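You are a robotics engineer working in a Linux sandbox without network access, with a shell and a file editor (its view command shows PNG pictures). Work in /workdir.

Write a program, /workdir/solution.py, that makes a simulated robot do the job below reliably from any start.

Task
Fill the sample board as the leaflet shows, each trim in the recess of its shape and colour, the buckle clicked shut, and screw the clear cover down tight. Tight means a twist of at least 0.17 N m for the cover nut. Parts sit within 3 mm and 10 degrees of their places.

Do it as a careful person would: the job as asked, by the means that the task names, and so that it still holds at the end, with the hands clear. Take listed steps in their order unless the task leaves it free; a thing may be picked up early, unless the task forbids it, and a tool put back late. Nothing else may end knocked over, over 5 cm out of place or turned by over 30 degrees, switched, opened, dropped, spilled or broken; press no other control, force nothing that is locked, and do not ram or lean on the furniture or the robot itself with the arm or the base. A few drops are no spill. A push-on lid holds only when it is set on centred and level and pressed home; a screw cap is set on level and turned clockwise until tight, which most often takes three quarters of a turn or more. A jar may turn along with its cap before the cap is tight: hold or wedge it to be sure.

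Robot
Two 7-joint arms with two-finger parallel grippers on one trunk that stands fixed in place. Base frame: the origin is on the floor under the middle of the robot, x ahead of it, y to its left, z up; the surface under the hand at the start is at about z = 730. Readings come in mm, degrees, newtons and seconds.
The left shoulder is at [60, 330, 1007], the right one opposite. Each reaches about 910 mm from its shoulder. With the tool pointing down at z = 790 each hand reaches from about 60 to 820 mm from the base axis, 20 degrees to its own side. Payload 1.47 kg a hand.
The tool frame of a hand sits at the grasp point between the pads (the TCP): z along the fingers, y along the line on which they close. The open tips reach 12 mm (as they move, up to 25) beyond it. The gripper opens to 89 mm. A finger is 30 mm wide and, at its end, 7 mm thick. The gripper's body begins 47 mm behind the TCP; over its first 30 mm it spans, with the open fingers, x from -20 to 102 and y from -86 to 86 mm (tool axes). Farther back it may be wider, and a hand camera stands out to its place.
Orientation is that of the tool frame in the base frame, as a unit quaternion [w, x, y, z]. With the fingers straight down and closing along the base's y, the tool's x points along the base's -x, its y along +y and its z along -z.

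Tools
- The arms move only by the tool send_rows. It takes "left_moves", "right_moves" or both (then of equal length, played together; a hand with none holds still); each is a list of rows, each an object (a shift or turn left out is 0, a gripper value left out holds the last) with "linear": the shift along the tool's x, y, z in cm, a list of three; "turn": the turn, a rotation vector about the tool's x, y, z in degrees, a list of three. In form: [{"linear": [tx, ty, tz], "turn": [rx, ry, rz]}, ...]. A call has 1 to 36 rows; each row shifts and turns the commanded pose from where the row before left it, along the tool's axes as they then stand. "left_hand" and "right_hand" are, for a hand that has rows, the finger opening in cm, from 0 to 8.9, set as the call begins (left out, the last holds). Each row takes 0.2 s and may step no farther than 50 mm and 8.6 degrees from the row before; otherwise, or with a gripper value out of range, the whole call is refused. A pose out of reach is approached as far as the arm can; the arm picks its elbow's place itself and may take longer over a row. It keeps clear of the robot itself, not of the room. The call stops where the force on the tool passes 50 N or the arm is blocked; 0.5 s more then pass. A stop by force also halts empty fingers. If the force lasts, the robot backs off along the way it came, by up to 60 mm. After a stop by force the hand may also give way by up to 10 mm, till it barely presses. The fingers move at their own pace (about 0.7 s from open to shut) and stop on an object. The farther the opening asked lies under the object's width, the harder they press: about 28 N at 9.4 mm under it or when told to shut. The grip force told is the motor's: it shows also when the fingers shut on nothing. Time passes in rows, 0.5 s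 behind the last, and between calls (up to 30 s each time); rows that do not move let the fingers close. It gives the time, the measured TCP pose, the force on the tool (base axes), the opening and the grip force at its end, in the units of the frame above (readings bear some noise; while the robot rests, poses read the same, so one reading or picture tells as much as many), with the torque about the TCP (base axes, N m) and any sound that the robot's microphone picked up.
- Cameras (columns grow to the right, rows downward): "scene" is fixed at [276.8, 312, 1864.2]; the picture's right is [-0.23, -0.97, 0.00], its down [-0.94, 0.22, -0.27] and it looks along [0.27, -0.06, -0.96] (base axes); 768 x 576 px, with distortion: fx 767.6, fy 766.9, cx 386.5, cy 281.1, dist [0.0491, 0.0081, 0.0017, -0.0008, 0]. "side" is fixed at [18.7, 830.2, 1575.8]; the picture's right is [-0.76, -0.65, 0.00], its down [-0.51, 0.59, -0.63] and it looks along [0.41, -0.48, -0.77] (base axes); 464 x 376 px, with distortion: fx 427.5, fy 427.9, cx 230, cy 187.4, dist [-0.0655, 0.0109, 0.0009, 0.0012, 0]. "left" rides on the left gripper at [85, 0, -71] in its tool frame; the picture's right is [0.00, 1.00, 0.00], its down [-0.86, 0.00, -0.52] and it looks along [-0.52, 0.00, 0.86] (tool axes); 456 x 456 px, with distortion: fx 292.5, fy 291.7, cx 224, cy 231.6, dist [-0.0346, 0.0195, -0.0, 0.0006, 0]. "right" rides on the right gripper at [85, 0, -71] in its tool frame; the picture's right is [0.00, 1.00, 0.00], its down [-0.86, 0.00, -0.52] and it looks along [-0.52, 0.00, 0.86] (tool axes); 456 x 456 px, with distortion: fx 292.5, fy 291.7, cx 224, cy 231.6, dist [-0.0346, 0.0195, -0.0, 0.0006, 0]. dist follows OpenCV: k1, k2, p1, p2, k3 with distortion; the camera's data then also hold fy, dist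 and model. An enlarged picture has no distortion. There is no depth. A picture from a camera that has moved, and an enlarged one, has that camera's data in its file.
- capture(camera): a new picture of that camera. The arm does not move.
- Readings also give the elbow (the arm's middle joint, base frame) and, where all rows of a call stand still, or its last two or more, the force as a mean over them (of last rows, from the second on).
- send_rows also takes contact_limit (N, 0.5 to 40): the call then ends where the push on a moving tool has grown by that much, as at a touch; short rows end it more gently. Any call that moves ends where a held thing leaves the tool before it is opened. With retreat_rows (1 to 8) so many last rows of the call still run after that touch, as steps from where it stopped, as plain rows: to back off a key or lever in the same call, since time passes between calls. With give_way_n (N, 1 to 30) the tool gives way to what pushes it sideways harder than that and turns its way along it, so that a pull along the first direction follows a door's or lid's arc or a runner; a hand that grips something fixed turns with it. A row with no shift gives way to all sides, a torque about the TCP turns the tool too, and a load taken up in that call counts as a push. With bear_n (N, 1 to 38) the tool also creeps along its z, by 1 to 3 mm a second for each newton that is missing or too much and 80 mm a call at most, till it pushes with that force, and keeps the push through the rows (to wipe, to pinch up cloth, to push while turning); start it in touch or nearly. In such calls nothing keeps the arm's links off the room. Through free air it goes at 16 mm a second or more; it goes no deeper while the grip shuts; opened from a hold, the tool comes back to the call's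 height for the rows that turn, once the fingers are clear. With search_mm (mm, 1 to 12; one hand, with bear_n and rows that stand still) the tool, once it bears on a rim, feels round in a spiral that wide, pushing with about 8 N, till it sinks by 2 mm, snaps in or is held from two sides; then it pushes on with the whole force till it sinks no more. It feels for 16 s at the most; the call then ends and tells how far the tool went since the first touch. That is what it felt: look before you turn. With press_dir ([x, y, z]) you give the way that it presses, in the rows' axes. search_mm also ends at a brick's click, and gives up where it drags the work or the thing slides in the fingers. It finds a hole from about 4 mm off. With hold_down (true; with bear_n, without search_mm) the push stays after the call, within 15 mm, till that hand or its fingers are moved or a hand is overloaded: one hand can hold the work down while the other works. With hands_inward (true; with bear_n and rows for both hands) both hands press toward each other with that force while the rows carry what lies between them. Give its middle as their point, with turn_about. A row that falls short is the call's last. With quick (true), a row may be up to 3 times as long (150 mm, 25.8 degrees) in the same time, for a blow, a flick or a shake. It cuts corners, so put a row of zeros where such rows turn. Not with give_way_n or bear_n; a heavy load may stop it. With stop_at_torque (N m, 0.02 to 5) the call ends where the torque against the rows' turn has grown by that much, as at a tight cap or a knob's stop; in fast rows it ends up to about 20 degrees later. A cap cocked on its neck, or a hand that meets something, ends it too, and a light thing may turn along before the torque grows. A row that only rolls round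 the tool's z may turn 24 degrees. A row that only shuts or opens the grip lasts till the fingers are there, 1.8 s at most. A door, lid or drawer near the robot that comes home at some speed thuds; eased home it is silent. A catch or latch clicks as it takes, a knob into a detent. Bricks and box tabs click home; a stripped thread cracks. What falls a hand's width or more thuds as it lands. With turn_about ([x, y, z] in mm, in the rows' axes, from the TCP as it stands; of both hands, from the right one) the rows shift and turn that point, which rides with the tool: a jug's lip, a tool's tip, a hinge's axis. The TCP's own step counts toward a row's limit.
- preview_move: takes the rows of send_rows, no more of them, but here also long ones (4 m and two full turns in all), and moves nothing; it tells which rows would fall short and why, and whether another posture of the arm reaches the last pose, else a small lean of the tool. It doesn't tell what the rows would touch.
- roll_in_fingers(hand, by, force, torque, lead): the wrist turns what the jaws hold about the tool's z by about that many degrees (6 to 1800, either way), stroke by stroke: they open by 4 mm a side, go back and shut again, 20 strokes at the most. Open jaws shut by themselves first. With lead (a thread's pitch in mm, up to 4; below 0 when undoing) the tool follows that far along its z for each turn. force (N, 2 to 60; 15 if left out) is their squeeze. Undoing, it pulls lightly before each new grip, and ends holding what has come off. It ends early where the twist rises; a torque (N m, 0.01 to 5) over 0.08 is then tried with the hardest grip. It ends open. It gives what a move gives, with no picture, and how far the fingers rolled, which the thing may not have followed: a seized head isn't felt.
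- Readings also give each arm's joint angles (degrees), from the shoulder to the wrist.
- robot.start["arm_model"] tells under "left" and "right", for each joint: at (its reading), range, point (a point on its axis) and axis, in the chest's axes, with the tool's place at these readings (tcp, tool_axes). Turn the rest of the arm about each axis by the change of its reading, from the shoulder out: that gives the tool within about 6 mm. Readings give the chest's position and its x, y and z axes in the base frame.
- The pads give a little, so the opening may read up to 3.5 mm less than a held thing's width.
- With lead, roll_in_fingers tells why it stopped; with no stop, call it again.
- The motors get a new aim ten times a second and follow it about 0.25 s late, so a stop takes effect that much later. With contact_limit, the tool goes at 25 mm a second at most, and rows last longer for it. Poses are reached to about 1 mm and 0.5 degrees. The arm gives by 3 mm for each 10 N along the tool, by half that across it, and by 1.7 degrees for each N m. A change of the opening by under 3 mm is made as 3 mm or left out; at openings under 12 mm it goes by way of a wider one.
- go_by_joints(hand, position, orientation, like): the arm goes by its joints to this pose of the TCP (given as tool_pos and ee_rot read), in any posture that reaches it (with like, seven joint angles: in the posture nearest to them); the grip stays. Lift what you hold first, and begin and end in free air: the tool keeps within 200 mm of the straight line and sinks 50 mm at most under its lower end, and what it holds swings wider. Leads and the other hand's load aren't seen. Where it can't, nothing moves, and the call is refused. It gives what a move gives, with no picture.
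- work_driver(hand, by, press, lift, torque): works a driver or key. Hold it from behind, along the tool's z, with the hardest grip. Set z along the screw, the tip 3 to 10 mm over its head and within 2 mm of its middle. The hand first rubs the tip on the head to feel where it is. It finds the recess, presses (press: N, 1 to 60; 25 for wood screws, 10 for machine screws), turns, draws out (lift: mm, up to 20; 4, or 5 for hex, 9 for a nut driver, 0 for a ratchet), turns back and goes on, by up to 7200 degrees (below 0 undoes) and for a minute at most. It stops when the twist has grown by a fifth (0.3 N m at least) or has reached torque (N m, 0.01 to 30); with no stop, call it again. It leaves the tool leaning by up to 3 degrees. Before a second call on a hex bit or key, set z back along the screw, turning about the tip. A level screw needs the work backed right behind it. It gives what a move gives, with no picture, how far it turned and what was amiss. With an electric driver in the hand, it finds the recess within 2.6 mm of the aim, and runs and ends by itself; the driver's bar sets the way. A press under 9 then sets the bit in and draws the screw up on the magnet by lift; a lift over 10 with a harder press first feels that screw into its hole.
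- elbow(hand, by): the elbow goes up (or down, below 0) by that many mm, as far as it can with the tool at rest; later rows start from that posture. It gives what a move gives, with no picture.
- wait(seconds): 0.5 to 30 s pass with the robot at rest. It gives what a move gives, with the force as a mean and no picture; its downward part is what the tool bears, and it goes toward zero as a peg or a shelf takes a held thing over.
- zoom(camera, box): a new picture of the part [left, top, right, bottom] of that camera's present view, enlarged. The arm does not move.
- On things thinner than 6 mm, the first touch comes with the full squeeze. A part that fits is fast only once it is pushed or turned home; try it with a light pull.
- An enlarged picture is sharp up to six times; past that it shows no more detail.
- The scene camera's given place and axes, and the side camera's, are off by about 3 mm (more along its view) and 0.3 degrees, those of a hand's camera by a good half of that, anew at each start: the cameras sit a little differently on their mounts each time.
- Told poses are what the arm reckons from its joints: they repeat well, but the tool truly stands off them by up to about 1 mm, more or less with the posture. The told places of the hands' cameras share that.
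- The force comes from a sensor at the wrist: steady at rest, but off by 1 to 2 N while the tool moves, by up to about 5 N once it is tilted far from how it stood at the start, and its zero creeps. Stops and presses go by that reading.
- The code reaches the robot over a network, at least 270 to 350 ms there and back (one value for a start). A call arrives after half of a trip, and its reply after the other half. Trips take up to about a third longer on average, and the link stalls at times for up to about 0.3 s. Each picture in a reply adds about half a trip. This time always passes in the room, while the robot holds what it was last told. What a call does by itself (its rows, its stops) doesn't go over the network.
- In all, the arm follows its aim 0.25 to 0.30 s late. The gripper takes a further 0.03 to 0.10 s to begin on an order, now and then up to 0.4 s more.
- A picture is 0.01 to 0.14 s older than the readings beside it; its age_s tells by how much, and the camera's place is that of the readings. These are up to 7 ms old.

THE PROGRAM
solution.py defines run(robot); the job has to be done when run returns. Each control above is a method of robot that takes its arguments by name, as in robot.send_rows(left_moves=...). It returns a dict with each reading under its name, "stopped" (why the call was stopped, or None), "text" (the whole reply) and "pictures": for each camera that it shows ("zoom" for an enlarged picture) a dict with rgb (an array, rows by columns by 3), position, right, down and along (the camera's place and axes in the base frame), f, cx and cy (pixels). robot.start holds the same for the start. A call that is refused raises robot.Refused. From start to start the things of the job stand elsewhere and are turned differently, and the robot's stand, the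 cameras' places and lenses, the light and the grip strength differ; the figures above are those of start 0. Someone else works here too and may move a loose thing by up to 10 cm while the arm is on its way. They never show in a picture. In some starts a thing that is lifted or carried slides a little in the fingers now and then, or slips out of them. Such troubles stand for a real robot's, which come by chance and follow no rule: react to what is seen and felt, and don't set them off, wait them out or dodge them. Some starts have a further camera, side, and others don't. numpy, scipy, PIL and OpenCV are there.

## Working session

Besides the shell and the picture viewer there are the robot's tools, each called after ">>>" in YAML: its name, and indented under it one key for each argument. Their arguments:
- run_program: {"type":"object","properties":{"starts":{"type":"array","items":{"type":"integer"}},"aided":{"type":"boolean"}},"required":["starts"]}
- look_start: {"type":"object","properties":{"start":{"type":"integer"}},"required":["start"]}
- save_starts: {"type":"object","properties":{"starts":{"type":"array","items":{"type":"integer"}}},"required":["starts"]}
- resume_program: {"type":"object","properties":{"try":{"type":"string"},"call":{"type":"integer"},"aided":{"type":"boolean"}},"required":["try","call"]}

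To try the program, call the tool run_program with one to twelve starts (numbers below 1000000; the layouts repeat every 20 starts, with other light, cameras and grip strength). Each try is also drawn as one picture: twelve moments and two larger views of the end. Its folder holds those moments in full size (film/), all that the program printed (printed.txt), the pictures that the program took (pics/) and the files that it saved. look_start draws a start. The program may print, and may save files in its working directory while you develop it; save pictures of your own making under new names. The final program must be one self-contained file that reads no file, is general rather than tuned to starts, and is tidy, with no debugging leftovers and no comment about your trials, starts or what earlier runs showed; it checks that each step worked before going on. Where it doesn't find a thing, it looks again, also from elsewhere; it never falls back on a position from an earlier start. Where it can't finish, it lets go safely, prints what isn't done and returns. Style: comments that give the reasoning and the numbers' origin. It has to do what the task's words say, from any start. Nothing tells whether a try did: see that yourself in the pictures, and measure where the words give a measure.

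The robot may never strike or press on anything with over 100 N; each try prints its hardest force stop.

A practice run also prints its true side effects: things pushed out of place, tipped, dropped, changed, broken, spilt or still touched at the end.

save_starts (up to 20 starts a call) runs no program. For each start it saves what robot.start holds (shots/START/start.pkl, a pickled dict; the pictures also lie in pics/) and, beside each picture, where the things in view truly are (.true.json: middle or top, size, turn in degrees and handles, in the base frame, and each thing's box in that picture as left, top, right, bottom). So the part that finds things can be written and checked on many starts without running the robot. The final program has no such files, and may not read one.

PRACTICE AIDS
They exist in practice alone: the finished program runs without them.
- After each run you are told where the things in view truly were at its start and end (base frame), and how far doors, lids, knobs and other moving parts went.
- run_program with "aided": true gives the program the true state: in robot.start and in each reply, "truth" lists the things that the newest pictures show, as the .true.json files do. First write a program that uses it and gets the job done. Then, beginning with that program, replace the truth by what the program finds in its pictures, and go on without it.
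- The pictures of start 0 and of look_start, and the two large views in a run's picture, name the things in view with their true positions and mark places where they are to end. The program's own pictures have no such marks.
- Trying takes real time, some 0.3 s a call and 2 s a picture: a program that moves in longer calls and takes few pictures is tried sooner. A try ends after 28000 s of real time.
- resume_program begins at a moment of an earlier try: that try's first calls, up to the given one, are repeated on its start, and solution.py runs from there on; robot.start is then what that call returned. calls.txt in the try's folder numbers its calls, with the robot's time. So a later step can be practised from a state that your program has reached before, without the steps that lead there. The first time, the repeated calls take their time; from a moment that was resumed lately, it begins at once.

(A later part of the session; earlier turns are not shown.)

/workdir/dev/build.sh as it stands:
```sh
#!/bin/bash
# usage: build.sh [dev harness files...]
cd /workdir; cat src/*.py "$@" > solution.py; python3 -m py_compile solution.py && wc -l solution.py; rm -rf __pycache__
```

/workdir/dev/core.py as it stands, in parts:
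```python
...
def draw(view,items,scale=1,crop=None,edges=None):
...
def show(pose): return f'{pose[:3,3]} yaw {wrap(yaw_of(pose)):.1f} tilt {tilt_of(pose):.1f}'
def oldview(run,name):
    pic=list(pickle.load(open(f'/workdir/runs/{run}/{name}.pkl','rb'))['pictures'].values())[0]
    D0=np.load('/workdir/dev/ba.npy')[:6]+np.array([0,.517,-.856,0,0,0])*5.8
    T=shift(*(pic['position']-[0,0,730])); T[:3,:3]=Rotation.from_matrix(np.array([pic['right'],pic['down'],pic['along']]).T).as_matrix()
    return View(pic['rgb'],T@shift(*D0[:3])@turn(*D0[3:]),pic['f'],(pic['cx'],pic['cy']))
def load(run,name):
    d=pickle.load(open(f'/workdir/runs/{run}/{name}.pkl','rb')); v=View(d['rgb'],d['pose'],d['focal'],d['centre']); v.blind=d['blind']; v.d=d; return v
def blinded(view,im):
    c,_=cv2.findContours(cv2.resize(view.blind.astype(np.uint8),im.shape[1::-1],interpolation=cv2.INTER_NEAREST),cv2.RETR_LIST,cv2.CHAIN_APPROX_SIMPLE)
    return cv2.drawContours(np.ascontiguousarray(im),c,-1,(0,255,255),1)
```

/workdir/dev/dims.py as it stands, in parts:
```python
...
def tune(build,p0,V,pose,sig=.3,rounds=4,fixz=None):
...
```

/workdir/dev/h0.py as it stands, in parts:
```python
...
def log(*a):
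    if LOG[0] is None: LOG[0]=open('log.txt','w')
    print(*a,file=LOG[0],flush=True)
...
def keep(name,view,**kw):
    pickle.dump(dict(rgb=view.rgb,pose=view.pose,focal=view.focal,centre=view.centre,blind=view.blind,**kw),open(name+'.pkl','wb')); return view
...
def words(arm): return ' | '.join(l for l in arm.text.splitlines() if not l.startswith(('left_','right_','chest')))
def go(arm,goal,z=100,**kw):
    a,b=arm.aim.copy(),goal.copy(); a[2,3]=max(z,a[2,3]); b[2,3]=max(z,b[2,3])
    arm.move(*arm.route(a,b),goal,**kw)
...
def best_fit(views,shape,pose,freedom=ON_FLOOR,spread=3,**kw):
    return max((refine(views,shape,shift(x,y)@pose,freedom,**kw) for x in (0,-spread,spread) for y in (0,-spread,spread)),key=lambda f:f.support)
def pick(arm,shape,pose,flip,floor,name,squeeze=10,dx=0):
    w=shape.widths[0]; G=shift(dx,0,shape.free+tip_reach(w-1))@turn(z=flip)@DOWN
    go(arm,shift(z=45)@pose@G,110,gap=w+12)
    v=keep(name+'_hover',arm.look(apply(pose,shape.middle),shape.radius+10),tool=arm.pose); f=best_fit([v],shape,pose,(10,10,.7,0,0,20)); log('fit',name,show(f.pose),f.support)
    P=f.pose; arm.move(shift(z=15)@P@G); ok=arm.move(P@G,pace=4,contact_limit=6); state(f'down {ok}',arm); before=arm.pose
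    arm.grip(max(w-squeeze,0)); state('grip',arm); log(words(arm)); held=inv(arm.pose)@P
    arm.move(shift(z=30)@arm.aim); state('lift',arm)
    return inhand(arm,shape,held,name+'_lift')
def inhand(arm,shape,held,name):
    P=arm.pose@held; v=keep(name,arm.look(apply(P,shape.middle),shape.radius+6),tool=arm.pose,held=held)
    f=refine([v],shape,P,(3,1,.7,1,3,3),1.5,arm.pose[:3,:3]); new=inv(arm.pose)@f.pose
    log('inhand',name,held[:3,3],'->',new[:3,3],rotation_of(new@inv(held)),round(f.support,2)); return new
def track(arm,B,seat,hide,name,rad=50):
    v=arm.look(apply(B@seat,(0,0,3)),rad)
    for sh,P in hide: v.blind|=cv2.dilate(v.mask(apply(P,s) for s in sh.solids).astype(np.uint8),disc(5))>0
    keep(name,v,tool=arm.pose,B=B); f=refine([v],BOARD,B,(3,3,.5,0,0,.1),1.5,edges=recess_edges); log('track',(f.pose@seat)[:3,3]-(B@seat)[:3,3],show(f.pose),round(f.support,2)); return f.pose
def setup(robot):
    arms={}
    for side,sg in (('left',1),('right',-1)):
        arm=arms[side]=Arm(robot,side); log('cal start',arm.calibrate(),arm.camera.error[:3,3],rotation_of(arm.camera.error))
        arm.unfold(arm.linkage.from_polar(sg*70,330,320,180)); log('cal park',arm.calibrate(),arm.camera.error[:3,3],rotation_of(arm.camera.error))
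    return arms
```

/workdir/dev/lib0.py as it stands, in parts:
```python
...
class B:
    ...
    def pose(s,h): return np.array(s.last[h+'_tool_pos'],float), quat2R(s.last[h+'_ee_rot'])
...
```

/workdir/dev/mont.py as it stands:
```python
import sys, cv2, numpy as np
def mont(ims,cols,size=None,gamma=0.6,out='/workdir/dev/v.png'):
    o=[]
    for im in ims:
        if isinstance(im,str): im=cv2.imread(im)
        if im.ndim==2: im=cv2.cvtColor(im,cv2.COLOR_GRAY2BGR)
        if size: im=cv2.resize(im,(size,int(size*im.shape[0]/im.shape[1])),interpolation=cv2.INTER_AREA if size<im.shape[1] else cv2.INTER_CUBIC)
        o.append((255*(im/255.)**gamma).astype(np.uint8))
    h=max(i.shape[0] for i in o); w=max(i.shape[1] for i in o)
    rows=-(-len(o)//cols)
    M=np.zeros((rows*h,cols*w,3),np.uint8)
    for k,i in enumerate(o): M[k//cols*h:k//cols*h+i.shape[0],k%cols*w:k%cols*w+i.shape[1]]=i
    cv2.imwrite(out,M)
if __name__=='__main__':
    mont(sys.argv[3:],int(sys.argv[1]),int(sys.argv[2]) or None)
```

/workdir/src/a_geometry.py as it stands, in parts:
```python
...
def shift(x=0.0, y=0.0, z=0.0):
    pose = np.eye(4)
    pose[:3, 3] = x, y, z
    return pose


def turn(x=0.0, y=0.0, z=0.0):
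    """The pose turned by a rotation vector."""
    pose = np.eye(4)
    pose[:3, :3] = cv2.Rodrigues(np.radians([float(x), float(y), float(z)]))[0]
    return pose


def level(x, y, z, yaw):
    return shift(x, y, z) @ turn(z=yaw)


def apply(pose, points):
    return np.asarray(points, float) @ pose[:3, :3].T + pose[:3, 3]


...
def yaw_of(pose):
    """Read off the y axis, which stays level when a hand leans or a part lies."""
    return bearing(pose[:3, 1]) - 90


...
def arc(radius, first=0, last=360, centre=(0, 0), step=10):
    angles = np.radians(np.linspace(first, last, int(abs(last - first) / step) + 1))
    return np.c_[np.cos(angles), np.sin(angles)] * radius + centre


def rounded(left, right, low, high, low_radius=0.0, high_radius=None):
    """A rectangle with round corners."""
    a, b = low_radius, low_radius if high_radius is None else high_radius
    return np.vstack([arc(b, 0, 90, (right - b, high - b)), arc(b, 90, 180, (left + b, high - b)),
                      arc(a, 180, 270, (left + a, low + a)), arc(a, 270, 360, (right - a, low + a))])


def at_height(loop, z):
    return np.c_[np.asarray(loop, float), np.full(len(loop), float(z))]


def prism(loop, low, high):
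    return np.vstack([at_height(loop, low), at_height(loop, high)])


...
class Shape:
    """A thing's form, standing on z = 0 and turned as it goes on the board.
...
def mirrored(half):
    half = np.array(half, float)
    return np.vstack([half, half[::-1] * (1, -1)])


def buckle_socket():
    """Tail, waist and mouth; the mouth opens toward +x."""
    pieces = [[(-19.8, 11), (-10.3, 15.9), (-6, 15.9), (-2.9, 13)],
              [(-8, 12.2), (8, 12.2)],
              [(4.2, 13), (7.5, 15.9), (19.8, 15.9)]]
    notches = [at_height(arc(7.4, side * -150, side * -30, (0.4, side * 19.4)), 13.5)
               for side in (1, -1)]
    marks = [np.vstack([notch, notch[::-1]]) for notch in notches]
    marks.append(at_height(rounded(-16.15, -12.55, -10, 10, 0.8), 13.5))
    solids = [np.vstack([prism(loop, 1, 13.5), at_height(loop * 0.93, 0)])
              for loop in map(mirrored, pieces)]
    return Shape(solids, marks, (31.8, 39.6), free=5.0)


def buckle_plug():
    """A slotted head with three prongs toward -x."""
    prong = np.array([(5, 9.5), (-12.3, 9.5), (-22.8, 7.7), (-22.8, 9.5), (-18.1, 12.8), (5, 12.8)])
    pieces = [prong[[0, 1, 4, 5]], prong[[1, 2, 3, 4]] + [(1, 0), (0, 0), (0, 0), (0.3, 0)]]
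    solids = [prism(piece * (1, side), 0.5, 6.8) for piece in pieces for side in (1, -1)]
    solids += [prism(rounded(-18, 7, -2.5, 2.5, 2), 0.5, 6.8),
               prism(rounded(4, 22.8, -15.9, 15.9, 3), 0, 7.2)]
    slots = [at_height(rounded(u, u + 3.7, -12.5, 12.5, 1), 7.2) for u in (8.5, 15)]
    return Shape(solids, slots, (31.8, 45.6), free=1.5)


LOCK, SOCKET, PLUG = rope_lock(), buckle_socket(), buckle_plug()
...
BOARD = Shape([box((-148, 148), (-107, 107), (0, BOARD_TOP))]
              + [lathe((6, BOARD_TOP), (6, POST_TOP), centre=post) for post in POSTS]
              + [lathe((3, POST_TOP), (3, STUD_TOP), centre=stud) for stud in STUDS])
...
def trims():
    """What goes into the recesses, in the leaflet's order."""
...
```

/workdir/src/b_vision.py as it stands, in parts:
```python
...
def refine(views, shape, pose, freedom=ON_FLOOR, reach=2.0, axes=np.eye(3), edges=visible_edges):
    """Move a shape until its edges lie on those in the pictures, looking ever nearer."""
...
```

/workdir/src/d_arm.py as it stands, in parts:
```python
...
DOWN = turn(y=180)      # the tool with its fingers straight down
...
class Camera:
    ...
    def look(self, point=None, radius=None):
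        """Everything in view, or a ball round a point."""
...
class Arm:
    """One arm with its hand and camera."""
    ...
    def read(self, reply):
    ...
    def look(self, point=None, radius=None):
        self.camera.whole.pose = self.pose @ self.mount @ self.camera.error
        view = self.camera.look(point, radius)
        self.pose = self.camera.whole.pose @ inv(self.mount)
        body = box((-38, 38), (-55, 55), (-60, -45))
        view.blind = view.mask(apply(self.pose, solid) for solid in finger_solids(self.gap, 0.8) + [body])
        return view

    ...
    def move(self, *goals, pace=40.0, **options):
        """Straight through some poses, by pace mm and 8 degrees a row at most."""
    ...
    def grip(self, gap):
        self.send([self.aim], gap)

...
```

```bash
cd /workdir; cut -c1-330 $(ls -d runs/*|tail -1)/log.txt | sed 's/  */ /g'
```

```text
cal start 1.0 [ 1.5 0.94 -5.77] [0. 0. 0.02]
cal park 0.9803921568627451 [ 1.53 0.93 -5.82] [0. 0. 0.04]
cal start 1.0 [-0.55 -0.69 0.08] [0. 0. 0.01]
cal park 1.0 [-0.56 -0.69 0.08] [0. 0. 0.02]
cal board 1.0 [ 1.49 0.93 -5.8 ] [0. 0. 0.02]
board [515.33 299.29 0.72] yaw -90.2 tilt 0.0 0.7752136752136752
===== white rope lock
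fit lock [345.03 138.06 -0.11] yaw -75.5 tilt 0.0 0.98125
down True [344.8 137.9 28.5] yaw -75.5 tilt 0.2 err [-0.17 -0.12 -0.03] gap 48.8 F [-0.3 -0.4 -0.1] M [ 0.05 -0.04 0.01]
grip [344.9 138.4 28.1] yaw -75.5 tilt 0.2 err [-0.06 0.3 -0.34] gap 36.9 F [ 0. -0.2 0. ] M [0.03 0.01 0. ]
clock: 36.2 | left joints allow a turn about the tool's z of: [360.0, -30.0]
lift [344.8 138.7 58.3] yaw -75.5 tilt 0.2 err [-0.11 0.42 -0.1 ] gap 36.9 F [-0.1 -0.2 -0.5] M [ 0.03 -0.03 0. ]
inhand lock_lift [-0.45 0.1 28.21] -> [-0.9 -0.13 27.82] [-0.51 -0.44 0.1 ] 0.98
over [590.2 399.9 64.5] yaw -90.2 tilt 0.8 err [ 0.14 0.06 -0.02] gap 36.9 F [-0.5 0. 0. ] M [-0.02 -0.1 -0.01]
inhand lock_over [-0.9 -0.13 27.82] -> [-0.9 -0.13 27.85] [ 0.05 -0.01 -0.03] 0.95
track [-0.82 0.14 -0.89] [514.47 299.46 -0.16] yaw -90.2 tilt 0.0 0.69
(0, 0) True part at [ 0.5 -0.43 -0.69] F [-1.2 -0.3 2.6] [-0.03 0.01 -0.02]
(0.7, 0) False part at [ 0.66 -0.29 -0.79] F [-0.4 0.1 0.5] [ 0.01 -0.05 0.01]
(1.2, 0) True part at [ 0.82 -0.05 -0.99] F [-0.4 0.7 1.7] [-0.03 -0.04 0.01]
(1.8, 0) True part at [ 1.39 -0.04 -0.79] F [-0.9 0.1 2.3] [-0.06 -0.03 -0.02]
search clock: 66.4 | left joints allow a turn about the tool's z of: [300.0, -130.0] | the left tool went since the first touch: [-5.0, 0.7, -0.1] | stopped in row 2 (left hand): it sank and bears again, or is held from two sides; the commanded pose is now the measured one part at [ 0.85 -5.21 -0.99] F [ 0.9 -0.3 0.3]
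(0, 1.2) False part at [-0.37 1.41 2.01] F [ 0. -0.1 0.3] [0.01 0.01 0. ]
(0, -1.2) False part at [-0.08 -1.24 2.01] F [-0.4 0.1 0.7] [ 0. -0.02 0. ]
(-1.2, 0) False part at [-1.27 0.31 1.81] F [0. 0. 0.3] [ 0.02 -0.03 0.01]
(0, 0) False part at [-0.13 0.55 1.91] F [-0.1 0.2 0.3] [-0.05 -0.02 0.01]
inhand lock_in [-0.9 -0.13 27.85] -> [-0.94 -0.11 27.72] [-0.14 -0.28 0.14] 0.96
open [588. 400. 42.6] yaw -90.2 tilt 0.7 err [-0.96 0.08 0. ] gap 44.1 F [-0.2 0.4 0.1] M [-0.06 -0.03 0. ]
result [ 0.32 -0.11 0.28] yaw 0.0 tilt 9.1 0.89171974522293
===== purple toggle
fit toggle [312.17 225.96 0.37] yaw 126.9 tilt 0.0 1.0
down True [312.9 225.4 34.8] yaw 126.9 tilt 0.1 err [ 0.55 -0.42 0.38] gap 26.8 F [ 0. -0.2 -0.1] M [0.03 0.01 0.01]
grip [313. 225.4 35. ] yaw 126.9 tilt 0.1 err [ 0.52 -0.33 0.46] gap 14.8 F [-0.2 0.1 -0.1] M [-0.02 -0.03 0. ]
clock: 96.2 | left joints allow a turn about the tool's z of: [140.0, -90.0]
lift [312.5 226.4 65. ] yaw 126.9 tilt 0.2 err [0.01 0.47 0.32] gap 14.8 F [-0.1 -0.1 0.1] M [ 0.01 -0.03 0.01]
inhand toggle_lift [-1.01 0.36 34.63] -> [-1.25 0. 34.28] [ 0.34 -1.42 -0.56] 1.0
over [456.8 365.8 69.9] yaw -90.6 tilt 1.7 err [ 0.09 -0.05 -0.07] gap 14.8 F [-0.3 0.4 -0.3] M [-0.08 -0.06 0.02]
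inhand toggle_over [-1.25 0. 34.28] -> [-1. 0.02 34.05] [-0.15 0.56 -0.17] 1.0
track [1.05 0.37 0.97] [515.55 299.86 0.8 ] yaw -90.1 tilt 0.0 0.33
(0, 0) False part at [-0.27 0.09 2.03] F [-0.2 -0.2 0.6] [ 0.01 -0.03 0. ]
(1, 0) False part at [ 1.33 -0.01 2.13] F [-0.3 0.1 0.2] [-0.02 -0.06 0. ]
(1.5, 0) False part at [1.37 0.13 2.03] F [ 0. -0.1 0.3] [ 0.01 -0.02 0. ]
(0, 1.5) False part at [-0.47 1.79 2.23] F [-0.1 -0.2 0.3] [ 0.02 -0.03 0. ]
(2.2, 0) False part at [ 3.03 -0.6 2.03] F [-0.4 -0.2 0.5] [-0.01 -0.07 0.01]
(0, 0) False part at [-0.38 0.29 2.13] F [-0.2 0. 0.4] [-0.01 -0.03 0. ]
inhand toggle_in [-1. 0.02 34.05] -> [-1.17 -0.04 33.91] [ 0.56 -1.08 -0.02] 1.0
open [458. 367. 49.9] yaw -90.6 tilt 0.6 err [ 0. 0. -0.08] gap 21.7 F [-0.1 0.1 0.1] M [-0.02 -0.02 0. ]
result [ 1.03 -0.07 -0.92] yaw -5.2 tilt 12.7 0.3118279569892473
===== 38 mm strap ring
fit ring [572.84 9.52 19.6 ] yaw -88.5 tilt 0.0 0.9882352941176471
down True [573. 10.1 45.7] yaw -88.3 tilt 0.3 err [ 0.12 0.43 -0.1 ] gap 45.6 F [ 0.1 -0.2 0.3] M [0.03 0. 0. ]
grip [572.5 9.6 45.8] yaw -88.3 tilt 0.3 err [-0.31 -0.05 0. ] gap 33.6 F [-0.3 -0.3 0.4] M [ 0.03 -0.05 0. ]
clock: 137.6 | left joints allow a turn about the tool's z of: [290.0, -80.0]
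lift [572.8 9.9 75.2] yaw -88.3 tilt 0.3 err [-0. 0.17 -0.42] gap 33.6 F [-0.1 0. 0.2] M [-0.02 0. 0. ]
inhand ring_lift [-0.05 0.23 26.2 ] -> [ 0.1 -0.05 26.19] [ 0.07 -0.06 -0.16] 0.99
over [528.3 187.8 63.6] yaw -90.1 tilt 0.4 err [ 0.33 -0.28 0.18] gap 33.6 F [-0.1 -0.1 -0.2] M [ 0.01 -0.02 0. ]
inhand ring_over [ 0.1 -0.05 26.19] -> [ 0.19 -0.05 26.09] [-0.01 0.11 0.04] 0.98
track [-2.19 -0.79 -1.44] [513.19 299.05 -0.63] yaw -90.1 tilt 0.0 0.67
(0, 0) False part at [ 0.34 -0.43 1.34] F [-0.3 0.2 0.8] [ 0.01 -0.04 0. ]
(1.2, 0) False part at [ 0.58 -0.09 3.04] F [-0.1 -0.2 0.6] [-0.01 0.01 0.01]
(0, 1.2) False part at [0.63 1.17 3.14] F [-0.4 0. 0.3] [ 0.01 -0.04 0.01]
search clock: 165.4 | left joints allow a turn about the tool's z of: [280.0, -110.0] | the left tool went since the first touch: [-4.5, -0.8, -1.9] | stopped in row 2 (left hand): it sank and bears again, or is held from two sides; the commanded pose is now the measured one part at [ 1.24 -3.41 1.14] F [-0.4 -0.3 0.8]
(0, 0) False part at [0.31 0.42 3.04] F [0. 0. 0.4] [0.02 0. 0. ]
inhand ring_in [ 0.19 -0.05 26.09] -> [ 0.34 0. 25.65] [-0.64 0.05 -0.02] 0.99
open [525.3 187.5 41.5] yaw -89.9 tilt 0.6 err [0. 0. 0.] gap 40.5 F [-0.1 -0.1 0. ] M [ 0.01 -0.01 0. ]
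result [ 0.37 -0.2 -0.56] yaw -0.4 tilt 8.2 0.6583850931677019
===== buckle socket
fit socket [396.55 -77.02 -0.1 ] yaw -78.7 tilt 0.0 0.8578680203045685
down True [395.7 -77.7 30.1] yaw -79.0 tilt 0.2 err [-0.64 -0.51 0.52] gap 43.5 F [-0.3 -0.1 0.5] M [ 0. -0.04 0.01]
grip [396.2 -77.5 30. ] yaw -78.9 tilt 0.2 err [-0.11 -0.25 0.33] gap 31.9 F [0. 0.1 0.5] M [-0.02 0.01 0.01]
clock: 181.1 | left joints allow a turn about the tool's z of: [320.0, -60.0]
lift [395.5 -77.8 60.1] yaw -78.9 tilt 0.2 err [-0.57 -0.38 0.3 ] gap 31.9 F [-0.3 0. 0.3] M [-0.01 -0.04 0. ]
inhand socket_lift [ 0.31 0.52 30.1 ] -> [ 0.15 -0.02 30.16] [ 0.18 -0.54 0.59] 0.85
over [455.9 257.2 64.9] yaw -89.6 tilt 0.6 err [ 0.22 0.19 -0.19] gap 31.9 F [0.1 0.2 0.2] M [-0.02 -0.01 0.01]
inhand socket_over [ 0.15 -0.02 30.16] -> [ 1.88 -0.01 28.61] [ 0.06 0.16 -0.01] 0.9
track [-2.65 -1.67 -1.58] [510.57 297.33 -2.21] yaw -90.1 tilt 0.0 0.6
(0, 0) False part at [ 0.03 -0.52 5.53] F [-0.1 -0.1 0.6] [ 0. -0.01 0. ]
(1.2, 0) False part at [1.31 0.4 5.52] F [-0.1 0.1 0.2] [ 0. 0. -0.01]
(0, 1.2) False part at [0.35 0.89 5.62] F [-0.2 0.2 1. ] [-0.05 0. -0.01]
(0, 0) False part at [0.25 0.39 5.62] F [-0.4 -0.1 0.9] [-0.01 0. 0. ]
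inhand socket_in [ 1.88 -0.01 28.61] -> [ 2.85 0.21 27.7 ] [-0.26 0.77 -0.4 ] 0.94
open [452.9 253.3 44.9] yaw -89.6 tilt 0.5 err [ 0.16 0.16 -0.08] gap 39.1 F [-0.1 0. 0.2] M [ 0. -0.02 0. ]
result [0.52 0.51 5.18] yaw 0.9 tilt 7.0 0.9402985074626866
```

```bash
cd /workdir/dev; python3 - <<'E'
from core import *
r='008_start0'; ims=[]
for n in ('lock','toggle','ring','socket'):
    v=load(r,n+'_track'); B=v.d['B'].copy(); B[2,3]=0
    f=max((refine([v],BOARD,shift(x,y)@B,(3,3,.5,0,0,1),1.5,edges=recess_edges) for x in (-6,-3,0,3) for y in (-3,0,3)),key=lambda f:f.support)
    f=refine([v],BOARD,f.pose,(3,3,1,0,0,1),.5,edges=recess_edges)
    print(n,show(f.pose),f.support); ims.append(blinded(v,draw(v,[(BOARD,f.pose)],edges=recess_edges)))
for n in ('socket_lift','socket_over','socket_in'):
    v=load(r,n); f=refine([v],SOCKET,v.d['tool']@v.d['held'],(3,1,.7,1,3,3),1.5,v.d['tool'][:3,:3]); ims.append(blinded(v,draw(v,[(SOCKET,f.pose)])))
ims.append(draw(load(r,'lock_done'),[]))
mont(ims,4,None,1)
E
```

```text
lock [514.42 299.46  -0.22] yaw -90.2 tilt 0.0 0.6869565217391305
toggle [511.99 298.59  -0.24] yaw -89.6 tilt 0.0 0.9652173913043478
ring [512.76 298.34  -1.84] yaw -89.6 tilt 0.0 0.8362068965517241
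socket [510.03 298.13  -0.36] yaw -90.3 tilt 0.0 0.8524590163934426
```

View /workdir/dev/v.png

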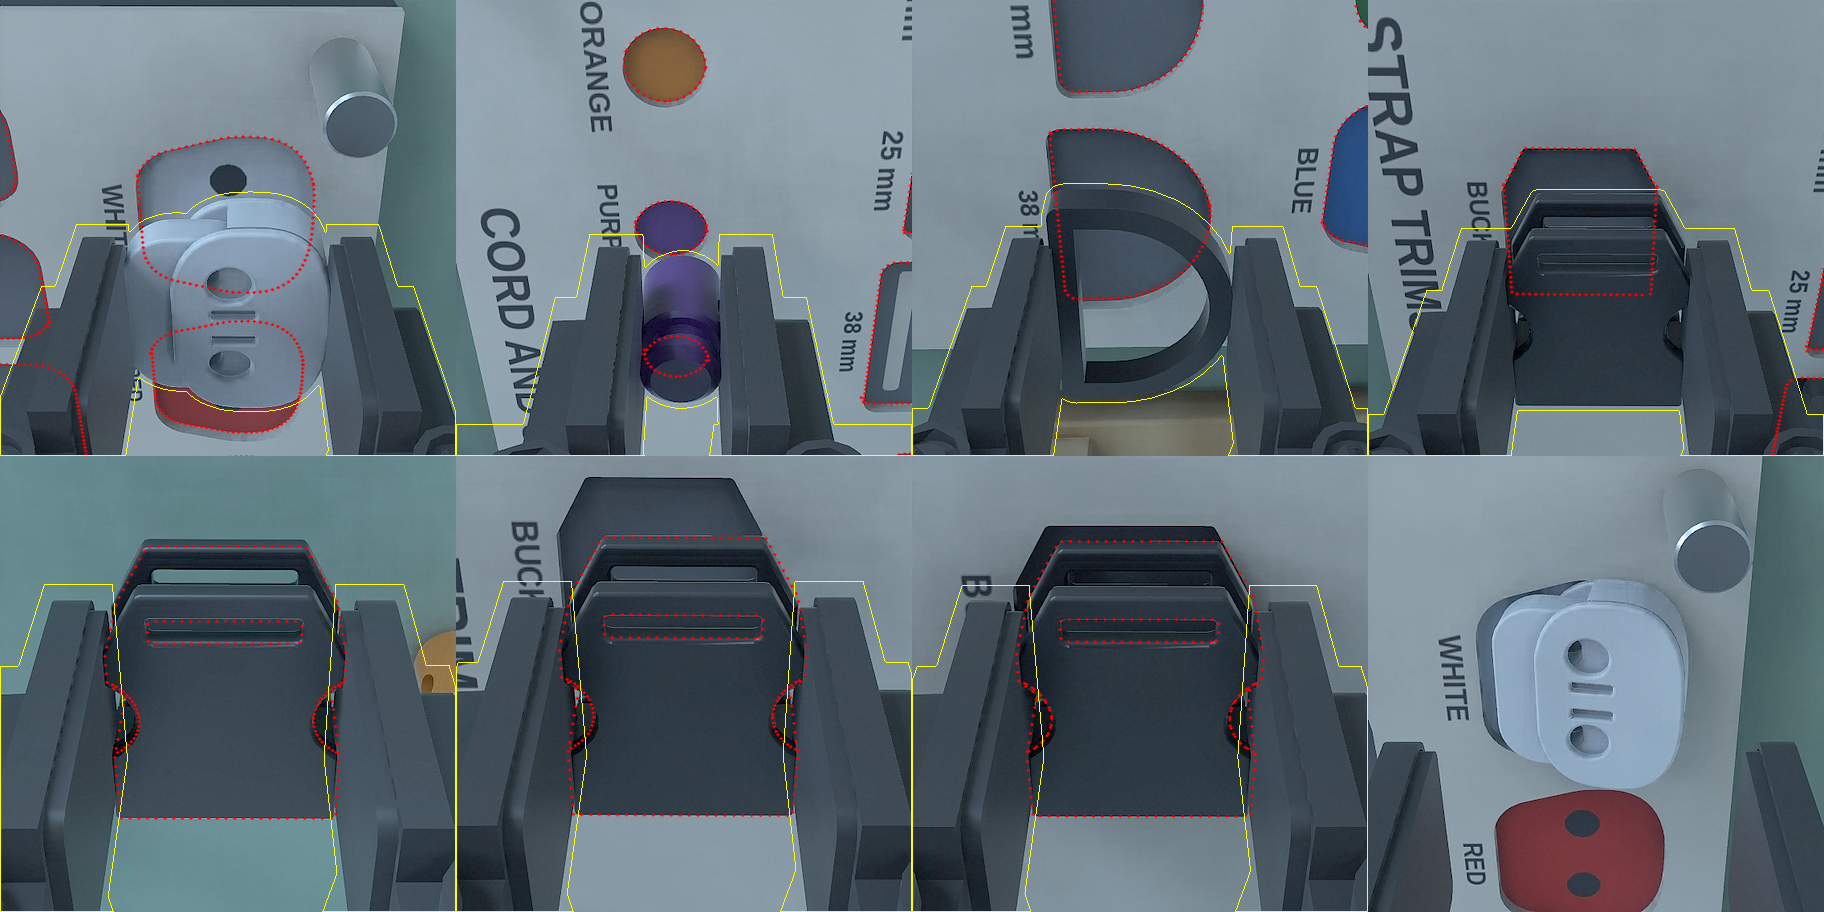

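```bash
cd /workdir/dev; cat > dims2.py <<'E'
from dims import *
def sock(L,w,t,a,b,c,d,e,f,g,z0,z1,nr,nv,s0,s1,sw,fl,L2):
    pieces = [[(-L, t), (a, w), (b, w), (c, d)],[(-8, e), (8, e)],[(f, d), (g, w), (L2, w)]]
    notches = [at_height(arc(nr, side * -150, side * -30, (0.4, side * nv)), z1) for side in (1, -1)]
    marks = [np.vstack([notch, notch[::-1]]) for notch in notches]+[at_height(rounded(s0,s1,-sw,sw, 0.8), z1)]
    return Shape([np.vstack([prism(mirrored(p), z0+1,z1-1),prism(mirrored(p)*(1,1-fl/16),z0,z1)]) for p in pieces], marks)
L=lambda s:[oldview('003_start0',n) for n in s.split()]
V=L('sock0 sock90 sock180 sock-90 socktop sockside0')
sh,P=tune(sock,[19.8,15.9,11,-10.3,-6,-2.9,13,12.2,4.2,7.5,.1,13.5,7.4,19.4,-16.15,-12.55,10,.5,19.8],V,level(395.8,-77.2,.3,-78.7),fixz=0)
mont([draw(v,[(sh,p)],crop=(apply(p,sh.middle),27,600)) for v,p in zip(V,P)],3,None,1)
E
time python3 dims2.py
```

```text
[20.01, 15.97, 11.01, -10.17, -5.99, -2.8, 12.73, 12.15, 4.29, 7.84, 0.48, 13.5, 7.41, 19.46, -16.22, -12.62, 10.09, 0.03, 19.67] [-0.11 -0.04 -0.05 -0.05] inl 0.77 maxoff 0.4
real	0m25.901s
user	0m27.714s
sys	0m0.143s
```

View /workdir/dev/v.png

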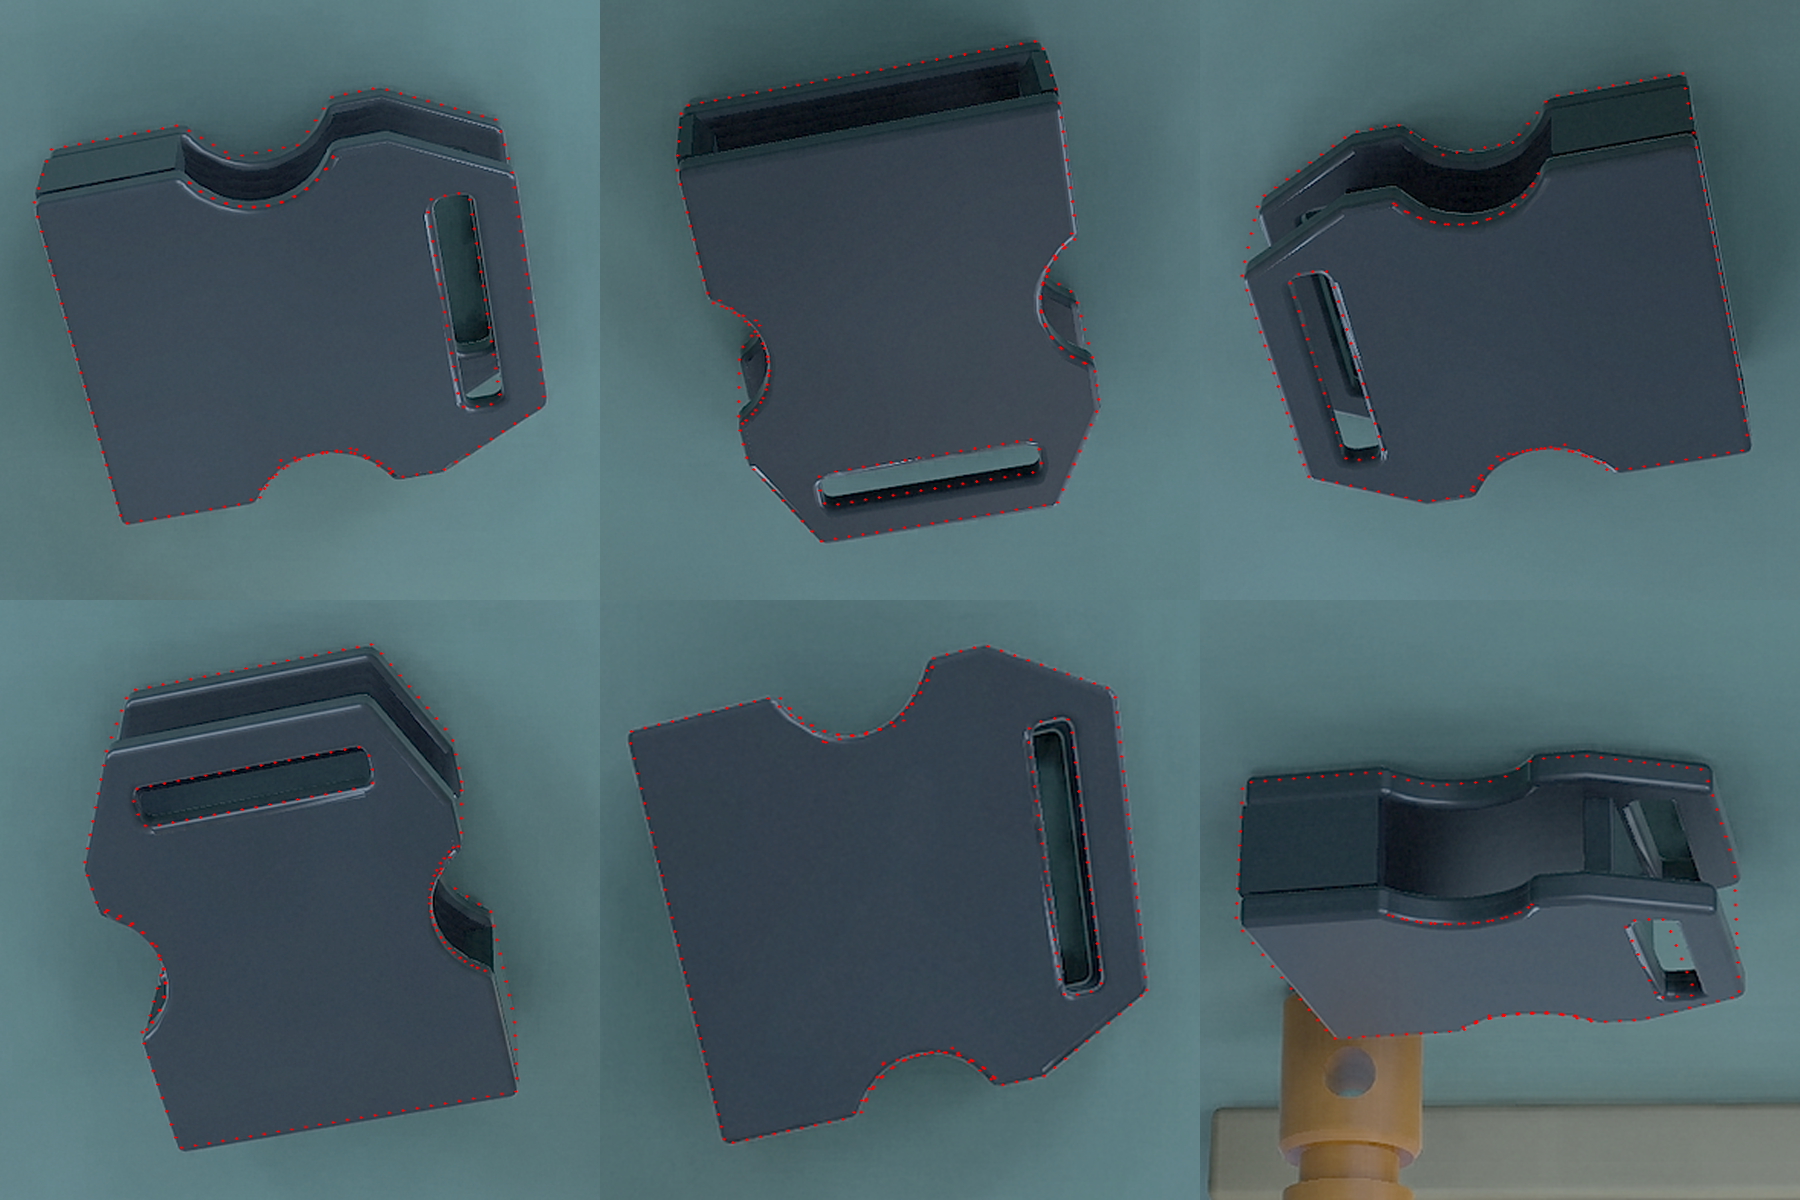

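```bash
cd /workdir; python3 - <<'E'
s=open('src/a_geometry.py').read()
a=s.index('def buckle_socket'); b=s.index("def buckle_plug")
s=s[:a]+'''def buckle_socket():
    """Tail, waist and mouth; the mouth opens toward +x."""
    pieces = [[(-19.85, 11), (-10, 16), (-5.8, 16), (-2.6, 12.7)],
              [(-8, 12.15), (8, 12.15)],
              [(4.45, 12.7), (8, 16), (19.85, 16)]]
    notches = [at_height(arc(7.4, side * -150, side * -30, (0.6, side * 19.45)), 13.5)
               for side in (1, -1)]
    marks = [np.vstack([notch, notch[::-1]]) for notch in notches]
    marks.append(at_height(rounded(-16.05, -12.45, -10.1, 10.1, 0.8), 13.3))
    return Shape([prism(mirrored(piece), 0.35, 13.5) for piece in pieces], marks,
                 (32.0, 39.7), free=5.0)


'''+s[b:]
open('src/a_geometry.py','w').write(s)
s=open('dev/h0.py').read()
s=s.replace("""    f=refine([v],shape,P,(3,1,.7,1,3,3)""","""    v.blind[:]=False; f=refine([v],shape,P,(3,1,.3,1,3,3)""")
s=s.replace("f=refine([v],BOARD,B,(3,3,.5,0,0,.1),1.5,edges=recess_edges)","f=best_fit([v],BOARD,B,(3,3,.15,0,0,1),reach=1.5,edges=recess_edges)").replace("name,rad=50","name,rad=70")
s+='''
def place(arm,B,t,held,n):
    sh=t.shape
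    go(arm,shift(z=23)@B@t.seat@inv(held),100)
    held=inhand(arm,sh,held,n+'_over'); B=track(arm,B,t.seat,[(sh,arm.pose@held)],n+'_track')
    goal=B@t.seat@inv(held)
    for k in range(3):
        arm.move(shift(z=6)@goal); ok=arm.move(shift(z=-2)@goal,pace=1,contact_limit=3); at=(inv(B@t.seat)@arm.pose@held)[:3,3]; log(ok,'part at',at)
        if at[2]<1.2: break
    arm.grip(sh.widths[0]+7); arm.move(shift(z=40)@arm.aim)
    v=keep(n+'_done',arm.look(apply(B@t.seat,sh.middle),45),B=B); f=refine([v],sh,B@t.seat,(3,3,1,5,5,5)); log('result',show(inv(B@t.seat)@f.pose),f.support)
    return B,f.pose
def save(arm,**kw): pickle.dump(dict(error=arm.camera.error,aim=arm.aim,**kw),open('st.pkl','wb'))
def restore(robot,run,start=0,side='left'):
    now=robot.start; robot.start=pickle.load(open(f'/workdir/shots/{start}/start.pkl','rb')); arm=Arm(robot,side); d=pickle.load(open(f'/workdir/runs/{run}/st.pkl','rb'))
    arm.read(robot.wait(seconds=.5)); arm.aim=d['aim']; arm.camera.error=d['error']; return arm,d
'''
open('dev/h0.py','w').write(s)
E
cat > dev/e1.py <<'E'
def experiment(robot):
    arm=setup(robot)['left']; B=level(515,300,0,-90)
    go(arm,shift(z=150)@B@turn(z=-90)@DOWN)
    v=keep('board',arm.look()); f=refine([v],BOARD,B,(10,10,.1,0,0,5),3,edges=recess_edges); B=f.pose; log('board',show(B),f.support)
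    t={t.name:t for t in trims()}['buckle socket']
    held=pick(arm,SOCKET,level(396,-77,0,-79),0,0,'socket')
    B,S=place(arm,B,t,held,'socket')
    held=pick(arm,PLUG,level(633.85,-69,12.3,-88.6),0,0,'plug',dx=20)
    front=S@shift(19.85+22.8+3,0,3.2); front=level(*front[:2,3],16,yaw_of(S))
    go(arm,shift(z=15)@front@inv(held),100)
    held=inhand(arm,PLUG,held,'plug_over')
    v=keep('both',arm.look(apply(S,(35,0,5)),60)); f=refine([v],SOCKET,S,(3,3,.2,0,0,5)); S=f.pose; log('socket',show(S),f.support)
    front=S@shift(19.85+22.8+3,0,3.2); front=level(*front[:2,3],16,yaw_of(S))
    arm.move(shift(z=4)@front@inv(held)); ok=arm.move(shift(z=-3)@front@inv(held),pace=1,contact_limit=2); log(ok,'touch',show(inv(S)@arm.pose@held))
    arm.move(shift(z=1)@arm.aim); log(show(inv(S)@arm.pose@held))
    save(arm,B=B,S=S,held=held)
    for k in range(15):
        ok=arm.move(arm.aim@shift(2),pace=2,contact_limit=15); log(ok,(inv(S)@arm.pose@held)[:3,3],arm.force,arm.moment,words(arm)[70:])
        if k%4==3 or k==14: keep(f'push{k}',arm.look(apply(S,(25,0,5)),50))
E
dev/build.sh dev/h0.py dev/e1.py
```

```text
716 solution.py
```

>>> run_program:
  starts: [0]
  aided: true

```text
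start 0: the program ran to its end; ended at 99 s after 63 calls; force stops 0; side effects: sb tongue is still touched; picture: runs/009_start0/film.png
truly, at the start (base frame, mm): sample rope lock middle [346.0, 138.0, 736.0], turned -75.0 degrees; sample rope lock middle [406.0, 9.0, 736.0], turned 149.0 degrees; sample rope lock middle [334.0, 34.0, 736.0], turned -130.0 degrees; sample rope lock middle [524.0, -184.0, 736.0], turned 56.0 degrees; sample rope lock middle [738.0, 49.0, 736.0], turned 119.0 degrees; narrow ladder buckle middle [508.0, -7.0, 753.0], turned -88.0 degrees; medium ladder buckle middle [510.0, -67.0, 753.0], turned -88.0 degrees; wide ladder buckle middle [506.0, 68.0, 753.0], turned -88.0 degrees; narrow strap ring middle [571.0, 79.0, 752.0], turned -88.0 degrees; medium strap ring middle [575.0, -66.0, 752.0], turned -88.0 degrees; wide strap ring middle [573.0, 9.0, 752.0], turned -88.0 degrees; barrel toggle middle [443.0, -93.0, 743.0], turned -92.0 degrees; barrel toggle middle [312.0, 226.0, 743.0], turned 136.0 degrees; barrel toggle middle [367.0, -145.0, 743.0], turned 98.0 degrees; buckle socket middle [396.0, -77.0, 737.0], turned 11.0 degrees; board cover middle [539.0, 604.0, 743.0], turned 3.0 degrees
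truly, at the end (base frame, mm): sample rope lock middle [346.0, 138.0, 736.0], turned -75.0 degrees; sample rope lock middle [406.0, 9.0, 736.0], turned 149.0 degrees; sample rope lock middle [334.0, 34.0, 736.0], turned -130.0 degrees; sample rope lock middle [524.0, -184.0, 736.0], turned 56.0 degrees; sample rope lock middle [738.0, 49.0, 736.0], turned 119.0 degrees; narrow ladder buckle middle [508.0, -7.0, 753.0], turned -88.0 degrees; medium ladder buckle middle [510.0, -67.0, 753.0], turned -88.0 degrees; wide ladder buckle middle [506.0, 68.0, 753.0], turned -88.0 degrees; narrow strap ring middle [571.0, 79.0, 752.0], turned -88.0 degrees; medium strap ring middle [575.0, -66.0, 752.0], turned -88.0 degrees; wide strap ring middle [573.0, 9.0, 752.0], turned -88.0 degrees; barrel toggle middle [443.0, -93.0, 743.0], turned -92.0 degrees; barrel toggle middle [312.0, 226.0, 743.0], turned 136.0 degrees; barrel toggle middle [367.0, -145.0, 743.0], turned 98.0 degrees; buckle socket middle [457.0, 268.0, 752.0], turned -1.0 degrees; board cover middle [539.0, 604.0, 743.0], turned 3.0 degrees
```

```bash
cd /workdir; R=$(ls -d runs/*|tail -1); cut -c1-330 $R/log.txt | sed 's/  */ /g' | tail -n +5; cd dev; python3 - <<E
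from core import *
mont([draw(load('$R'[5:],n),[]) for n in ('both','push3','push7','push11','push14')],5,380,1)
E
```

```text
board [515.37 299.46 0.02] yaw -90.1 tilt 0.0 0.784799316823228
fit socket [395.22 -77.04 -0.27] yaw -78.8 tilt 0.0 0.923469387755102
down True [395.5 -76.9 29.2] yaw -79.0 tilt 0.3 err [ 0.21 0.11 -0.02] gap 44.5 F [ 0. -0.2 0.2] M [0.03 0. 0.01]
grip [395.6 -76.9 29.5] yaw -78.6 tilt 0.3 err [0.25 0.08 0.22] gap 31.9 F [-0.1 0.1 -0.2] M [-0.01 -0.01 0.01]
clock: 35.1 | left joints allow a turn about the tool's z of: [360.0, -60.0]
lift [395.6 -76.6 60.5] yaw -78.6 tilt 0.3 err [0.18 0.27 0.86] gap 31.9 F [ 0. 0.1 -0.1] M [-0.01 0.01 -0.01]
inhand socket_lift [-0.18 -0.46 29.77] -> [-0.33 -0.03 29.35] [ 0. 2.53 -0.36] 0.74
inhand socket_over [-0.33 -0.03 29.35] -> [-0.61 -0.03 29.63] [-0.09 -0.25 0.02] 0.77
track [-1. 0.83 -0.13] [514.33 300.33 -0.11] yaw -90.1 tilt 0.0 0.79
False part at [0.42 0.09 2.72]
False part at [-0.38 0.79 2.92]
False part at [-0.22 -0.32 2.82]
result [-1.2 0.01 1.05] yaw -0.7 tilt 4.4 0.9109947643979057
fit plug [634.13 -68.78 11.34] yaw -88.7 tilt 0.0 0.951310861423221
down True [635.2 -88.7 38.2] yaw -88.4 tilt 0.3 err [0.46 0.06 0.64] gap 44.5 F [ 0.2 -0.1 -0.2] M [0.01 0.03 0.01]
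grip [635.3 -88.9 38.5] yaw -88.4 tilt 0.3 err [ 0.44 -0.11 0.75] gap 31.9 F [-0.4 0.1 1.5] M [0.02 0.02 0. ]
clock: 66.0 | left joints allow a turn about the tool's z of: [320.0, -50.0]
lift [634.4 -88.7 68.2] yaw -88.4 tilt 0.3 err [-0.32 0.06 0.32] gap 31.9 F [ 0.1 -0.1 0.1] M [0. 0.01 0. ]
inhand plug_lift [20.18 -0.71 27.13] -> [20.29 -0.01 26.59] [ 0.15 1.35 -0.11] 0.91
inhand plug_over [20.29 -0.01 26.59] -> [20.26 0.01 26.64] [ 0.01 -0.21 -0.12] 0.87
socket [456.07 259.4 13.93] yaw -90.9 tilt 4.4 0.8549222797927462
False touch [45.36 0.06 4.21] yaw 0.3 tilt 4.2
[45. 0.03 5.09] yaw 0.3 tilt 4.2
True [42.88 0.59 5.06] [-0.1 -0.2 0.1] [ 0.02 -0.01 0. ] -70.0]
True [40.99 0.06 5.01] [ 0. -0.3 0.1] [0.04 0. 0. ] -70.0]
True [38.89 0.63 4.78] [-0.1 -0.2 -0.4] [ 0.02 -0.01 0.01] -70.0]
True [36.71 -0.01 4.61] [-0.1 0.2 -0.2] [-0.04 -0.02 0.01] -70.0]
True [34.81 0.27 4.39] [ 0.1 0.1 -0.2] [-0.01 0.01 0. ] -70.0]
True [33.3 0.33 4.49] [ 0.1 -0.1 -0.2] [ 0.01 0.01 -0.01] -70.0]
True [30.83 0.2 4.01] [ 0. -0.1 0.1] [ 0. -0.02 0. ] -70.0]
True [28.83 0.07 3.97] [ 0.1 0.1 -0.1] [-0.03 0.01 0.01] -70.0]
True [26.84 0.64 3.65] [-0.4 0.1 0. ] [-0.03 -0.07 0.01] -70.0]
True [24.62 0.39 3.89] [-0.1 -0.2 0.3] [ 0. -0.01 0.02] -70.0]
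True [23.73 0.28 3.72] [-0.3 -0.1 0.1] [-0.01 -0.05 0.01] -70.0]
True [21.2 0.2 3.83] [-0.5 -0.4 2. ] [ 0.08 -0.02 0. ] -70.0]
True [19.79 0.42 3.94] [-0.9 -1.4 3.3] [ 0.12 -0.1 0.01] -70.0]
True [17.89 0.39 3.91] [ 0.9 -1.5 2.6] [ 0.14 0.03 -0.02] -70.0]
True [16.32 0.44 3.97] [ 0.8 -1.3 2.6] [ 0.12 -0.01 -0.03] -70.0]
```

View /workdir/dev/v.png

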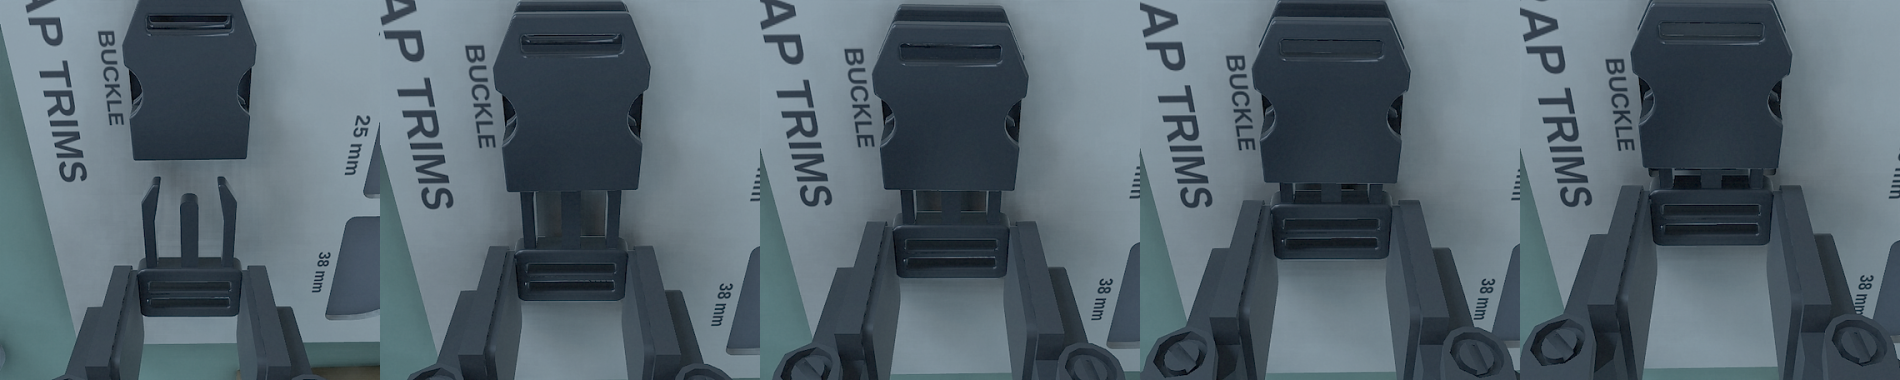

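```bash
cd /workdir/dev; python3 - <<'E'
from core import *
r='009_start0'; ims=[]
v=load(r,'socket_hover'); f=refine([v],SOCKET,level(395.2,-77,0,-78.8),(10,10,.7,0,0,20)); print(show(f.pose),f.support); ims.append(draw(v,[(SOCKET,f.pose)],1.4))
for n in ('socket_over',):
    v=load(r,n); v.blind[:]=False; f=refine([v],SOCKET,v.d['tool']@v.d['held'],(3,1,.3,1,3,3),1.5,v.d['tool'][:3,:3]); ims.append(draw(v,[(SOCKET,f.pose)],1.4))
v=load(r,'socket_track'); B=level(514.33,300.33,-.11,-90.1); ims.append(draw(v,[(BOARD,B)],1.4,edges=recess_edges))
mont(ims,3,None,.8)
E
python3 rec.py | tail -4
```

```text
[395.16 -76.68   0.11] yaw -78.8 tilt 0.0 0.8928571428571429
tog [-104.    -57.84    8.04] 98 0.96 depth 2.71
tog [-66.03 -57.82   8.03] 121 0.94 depth 2.59
tog [-28.08 -57.85   8.05] 181 1.0 depth 2.8
sock [ 41.75 -58.02   0.87] 211 0.99 depth 2.88
```

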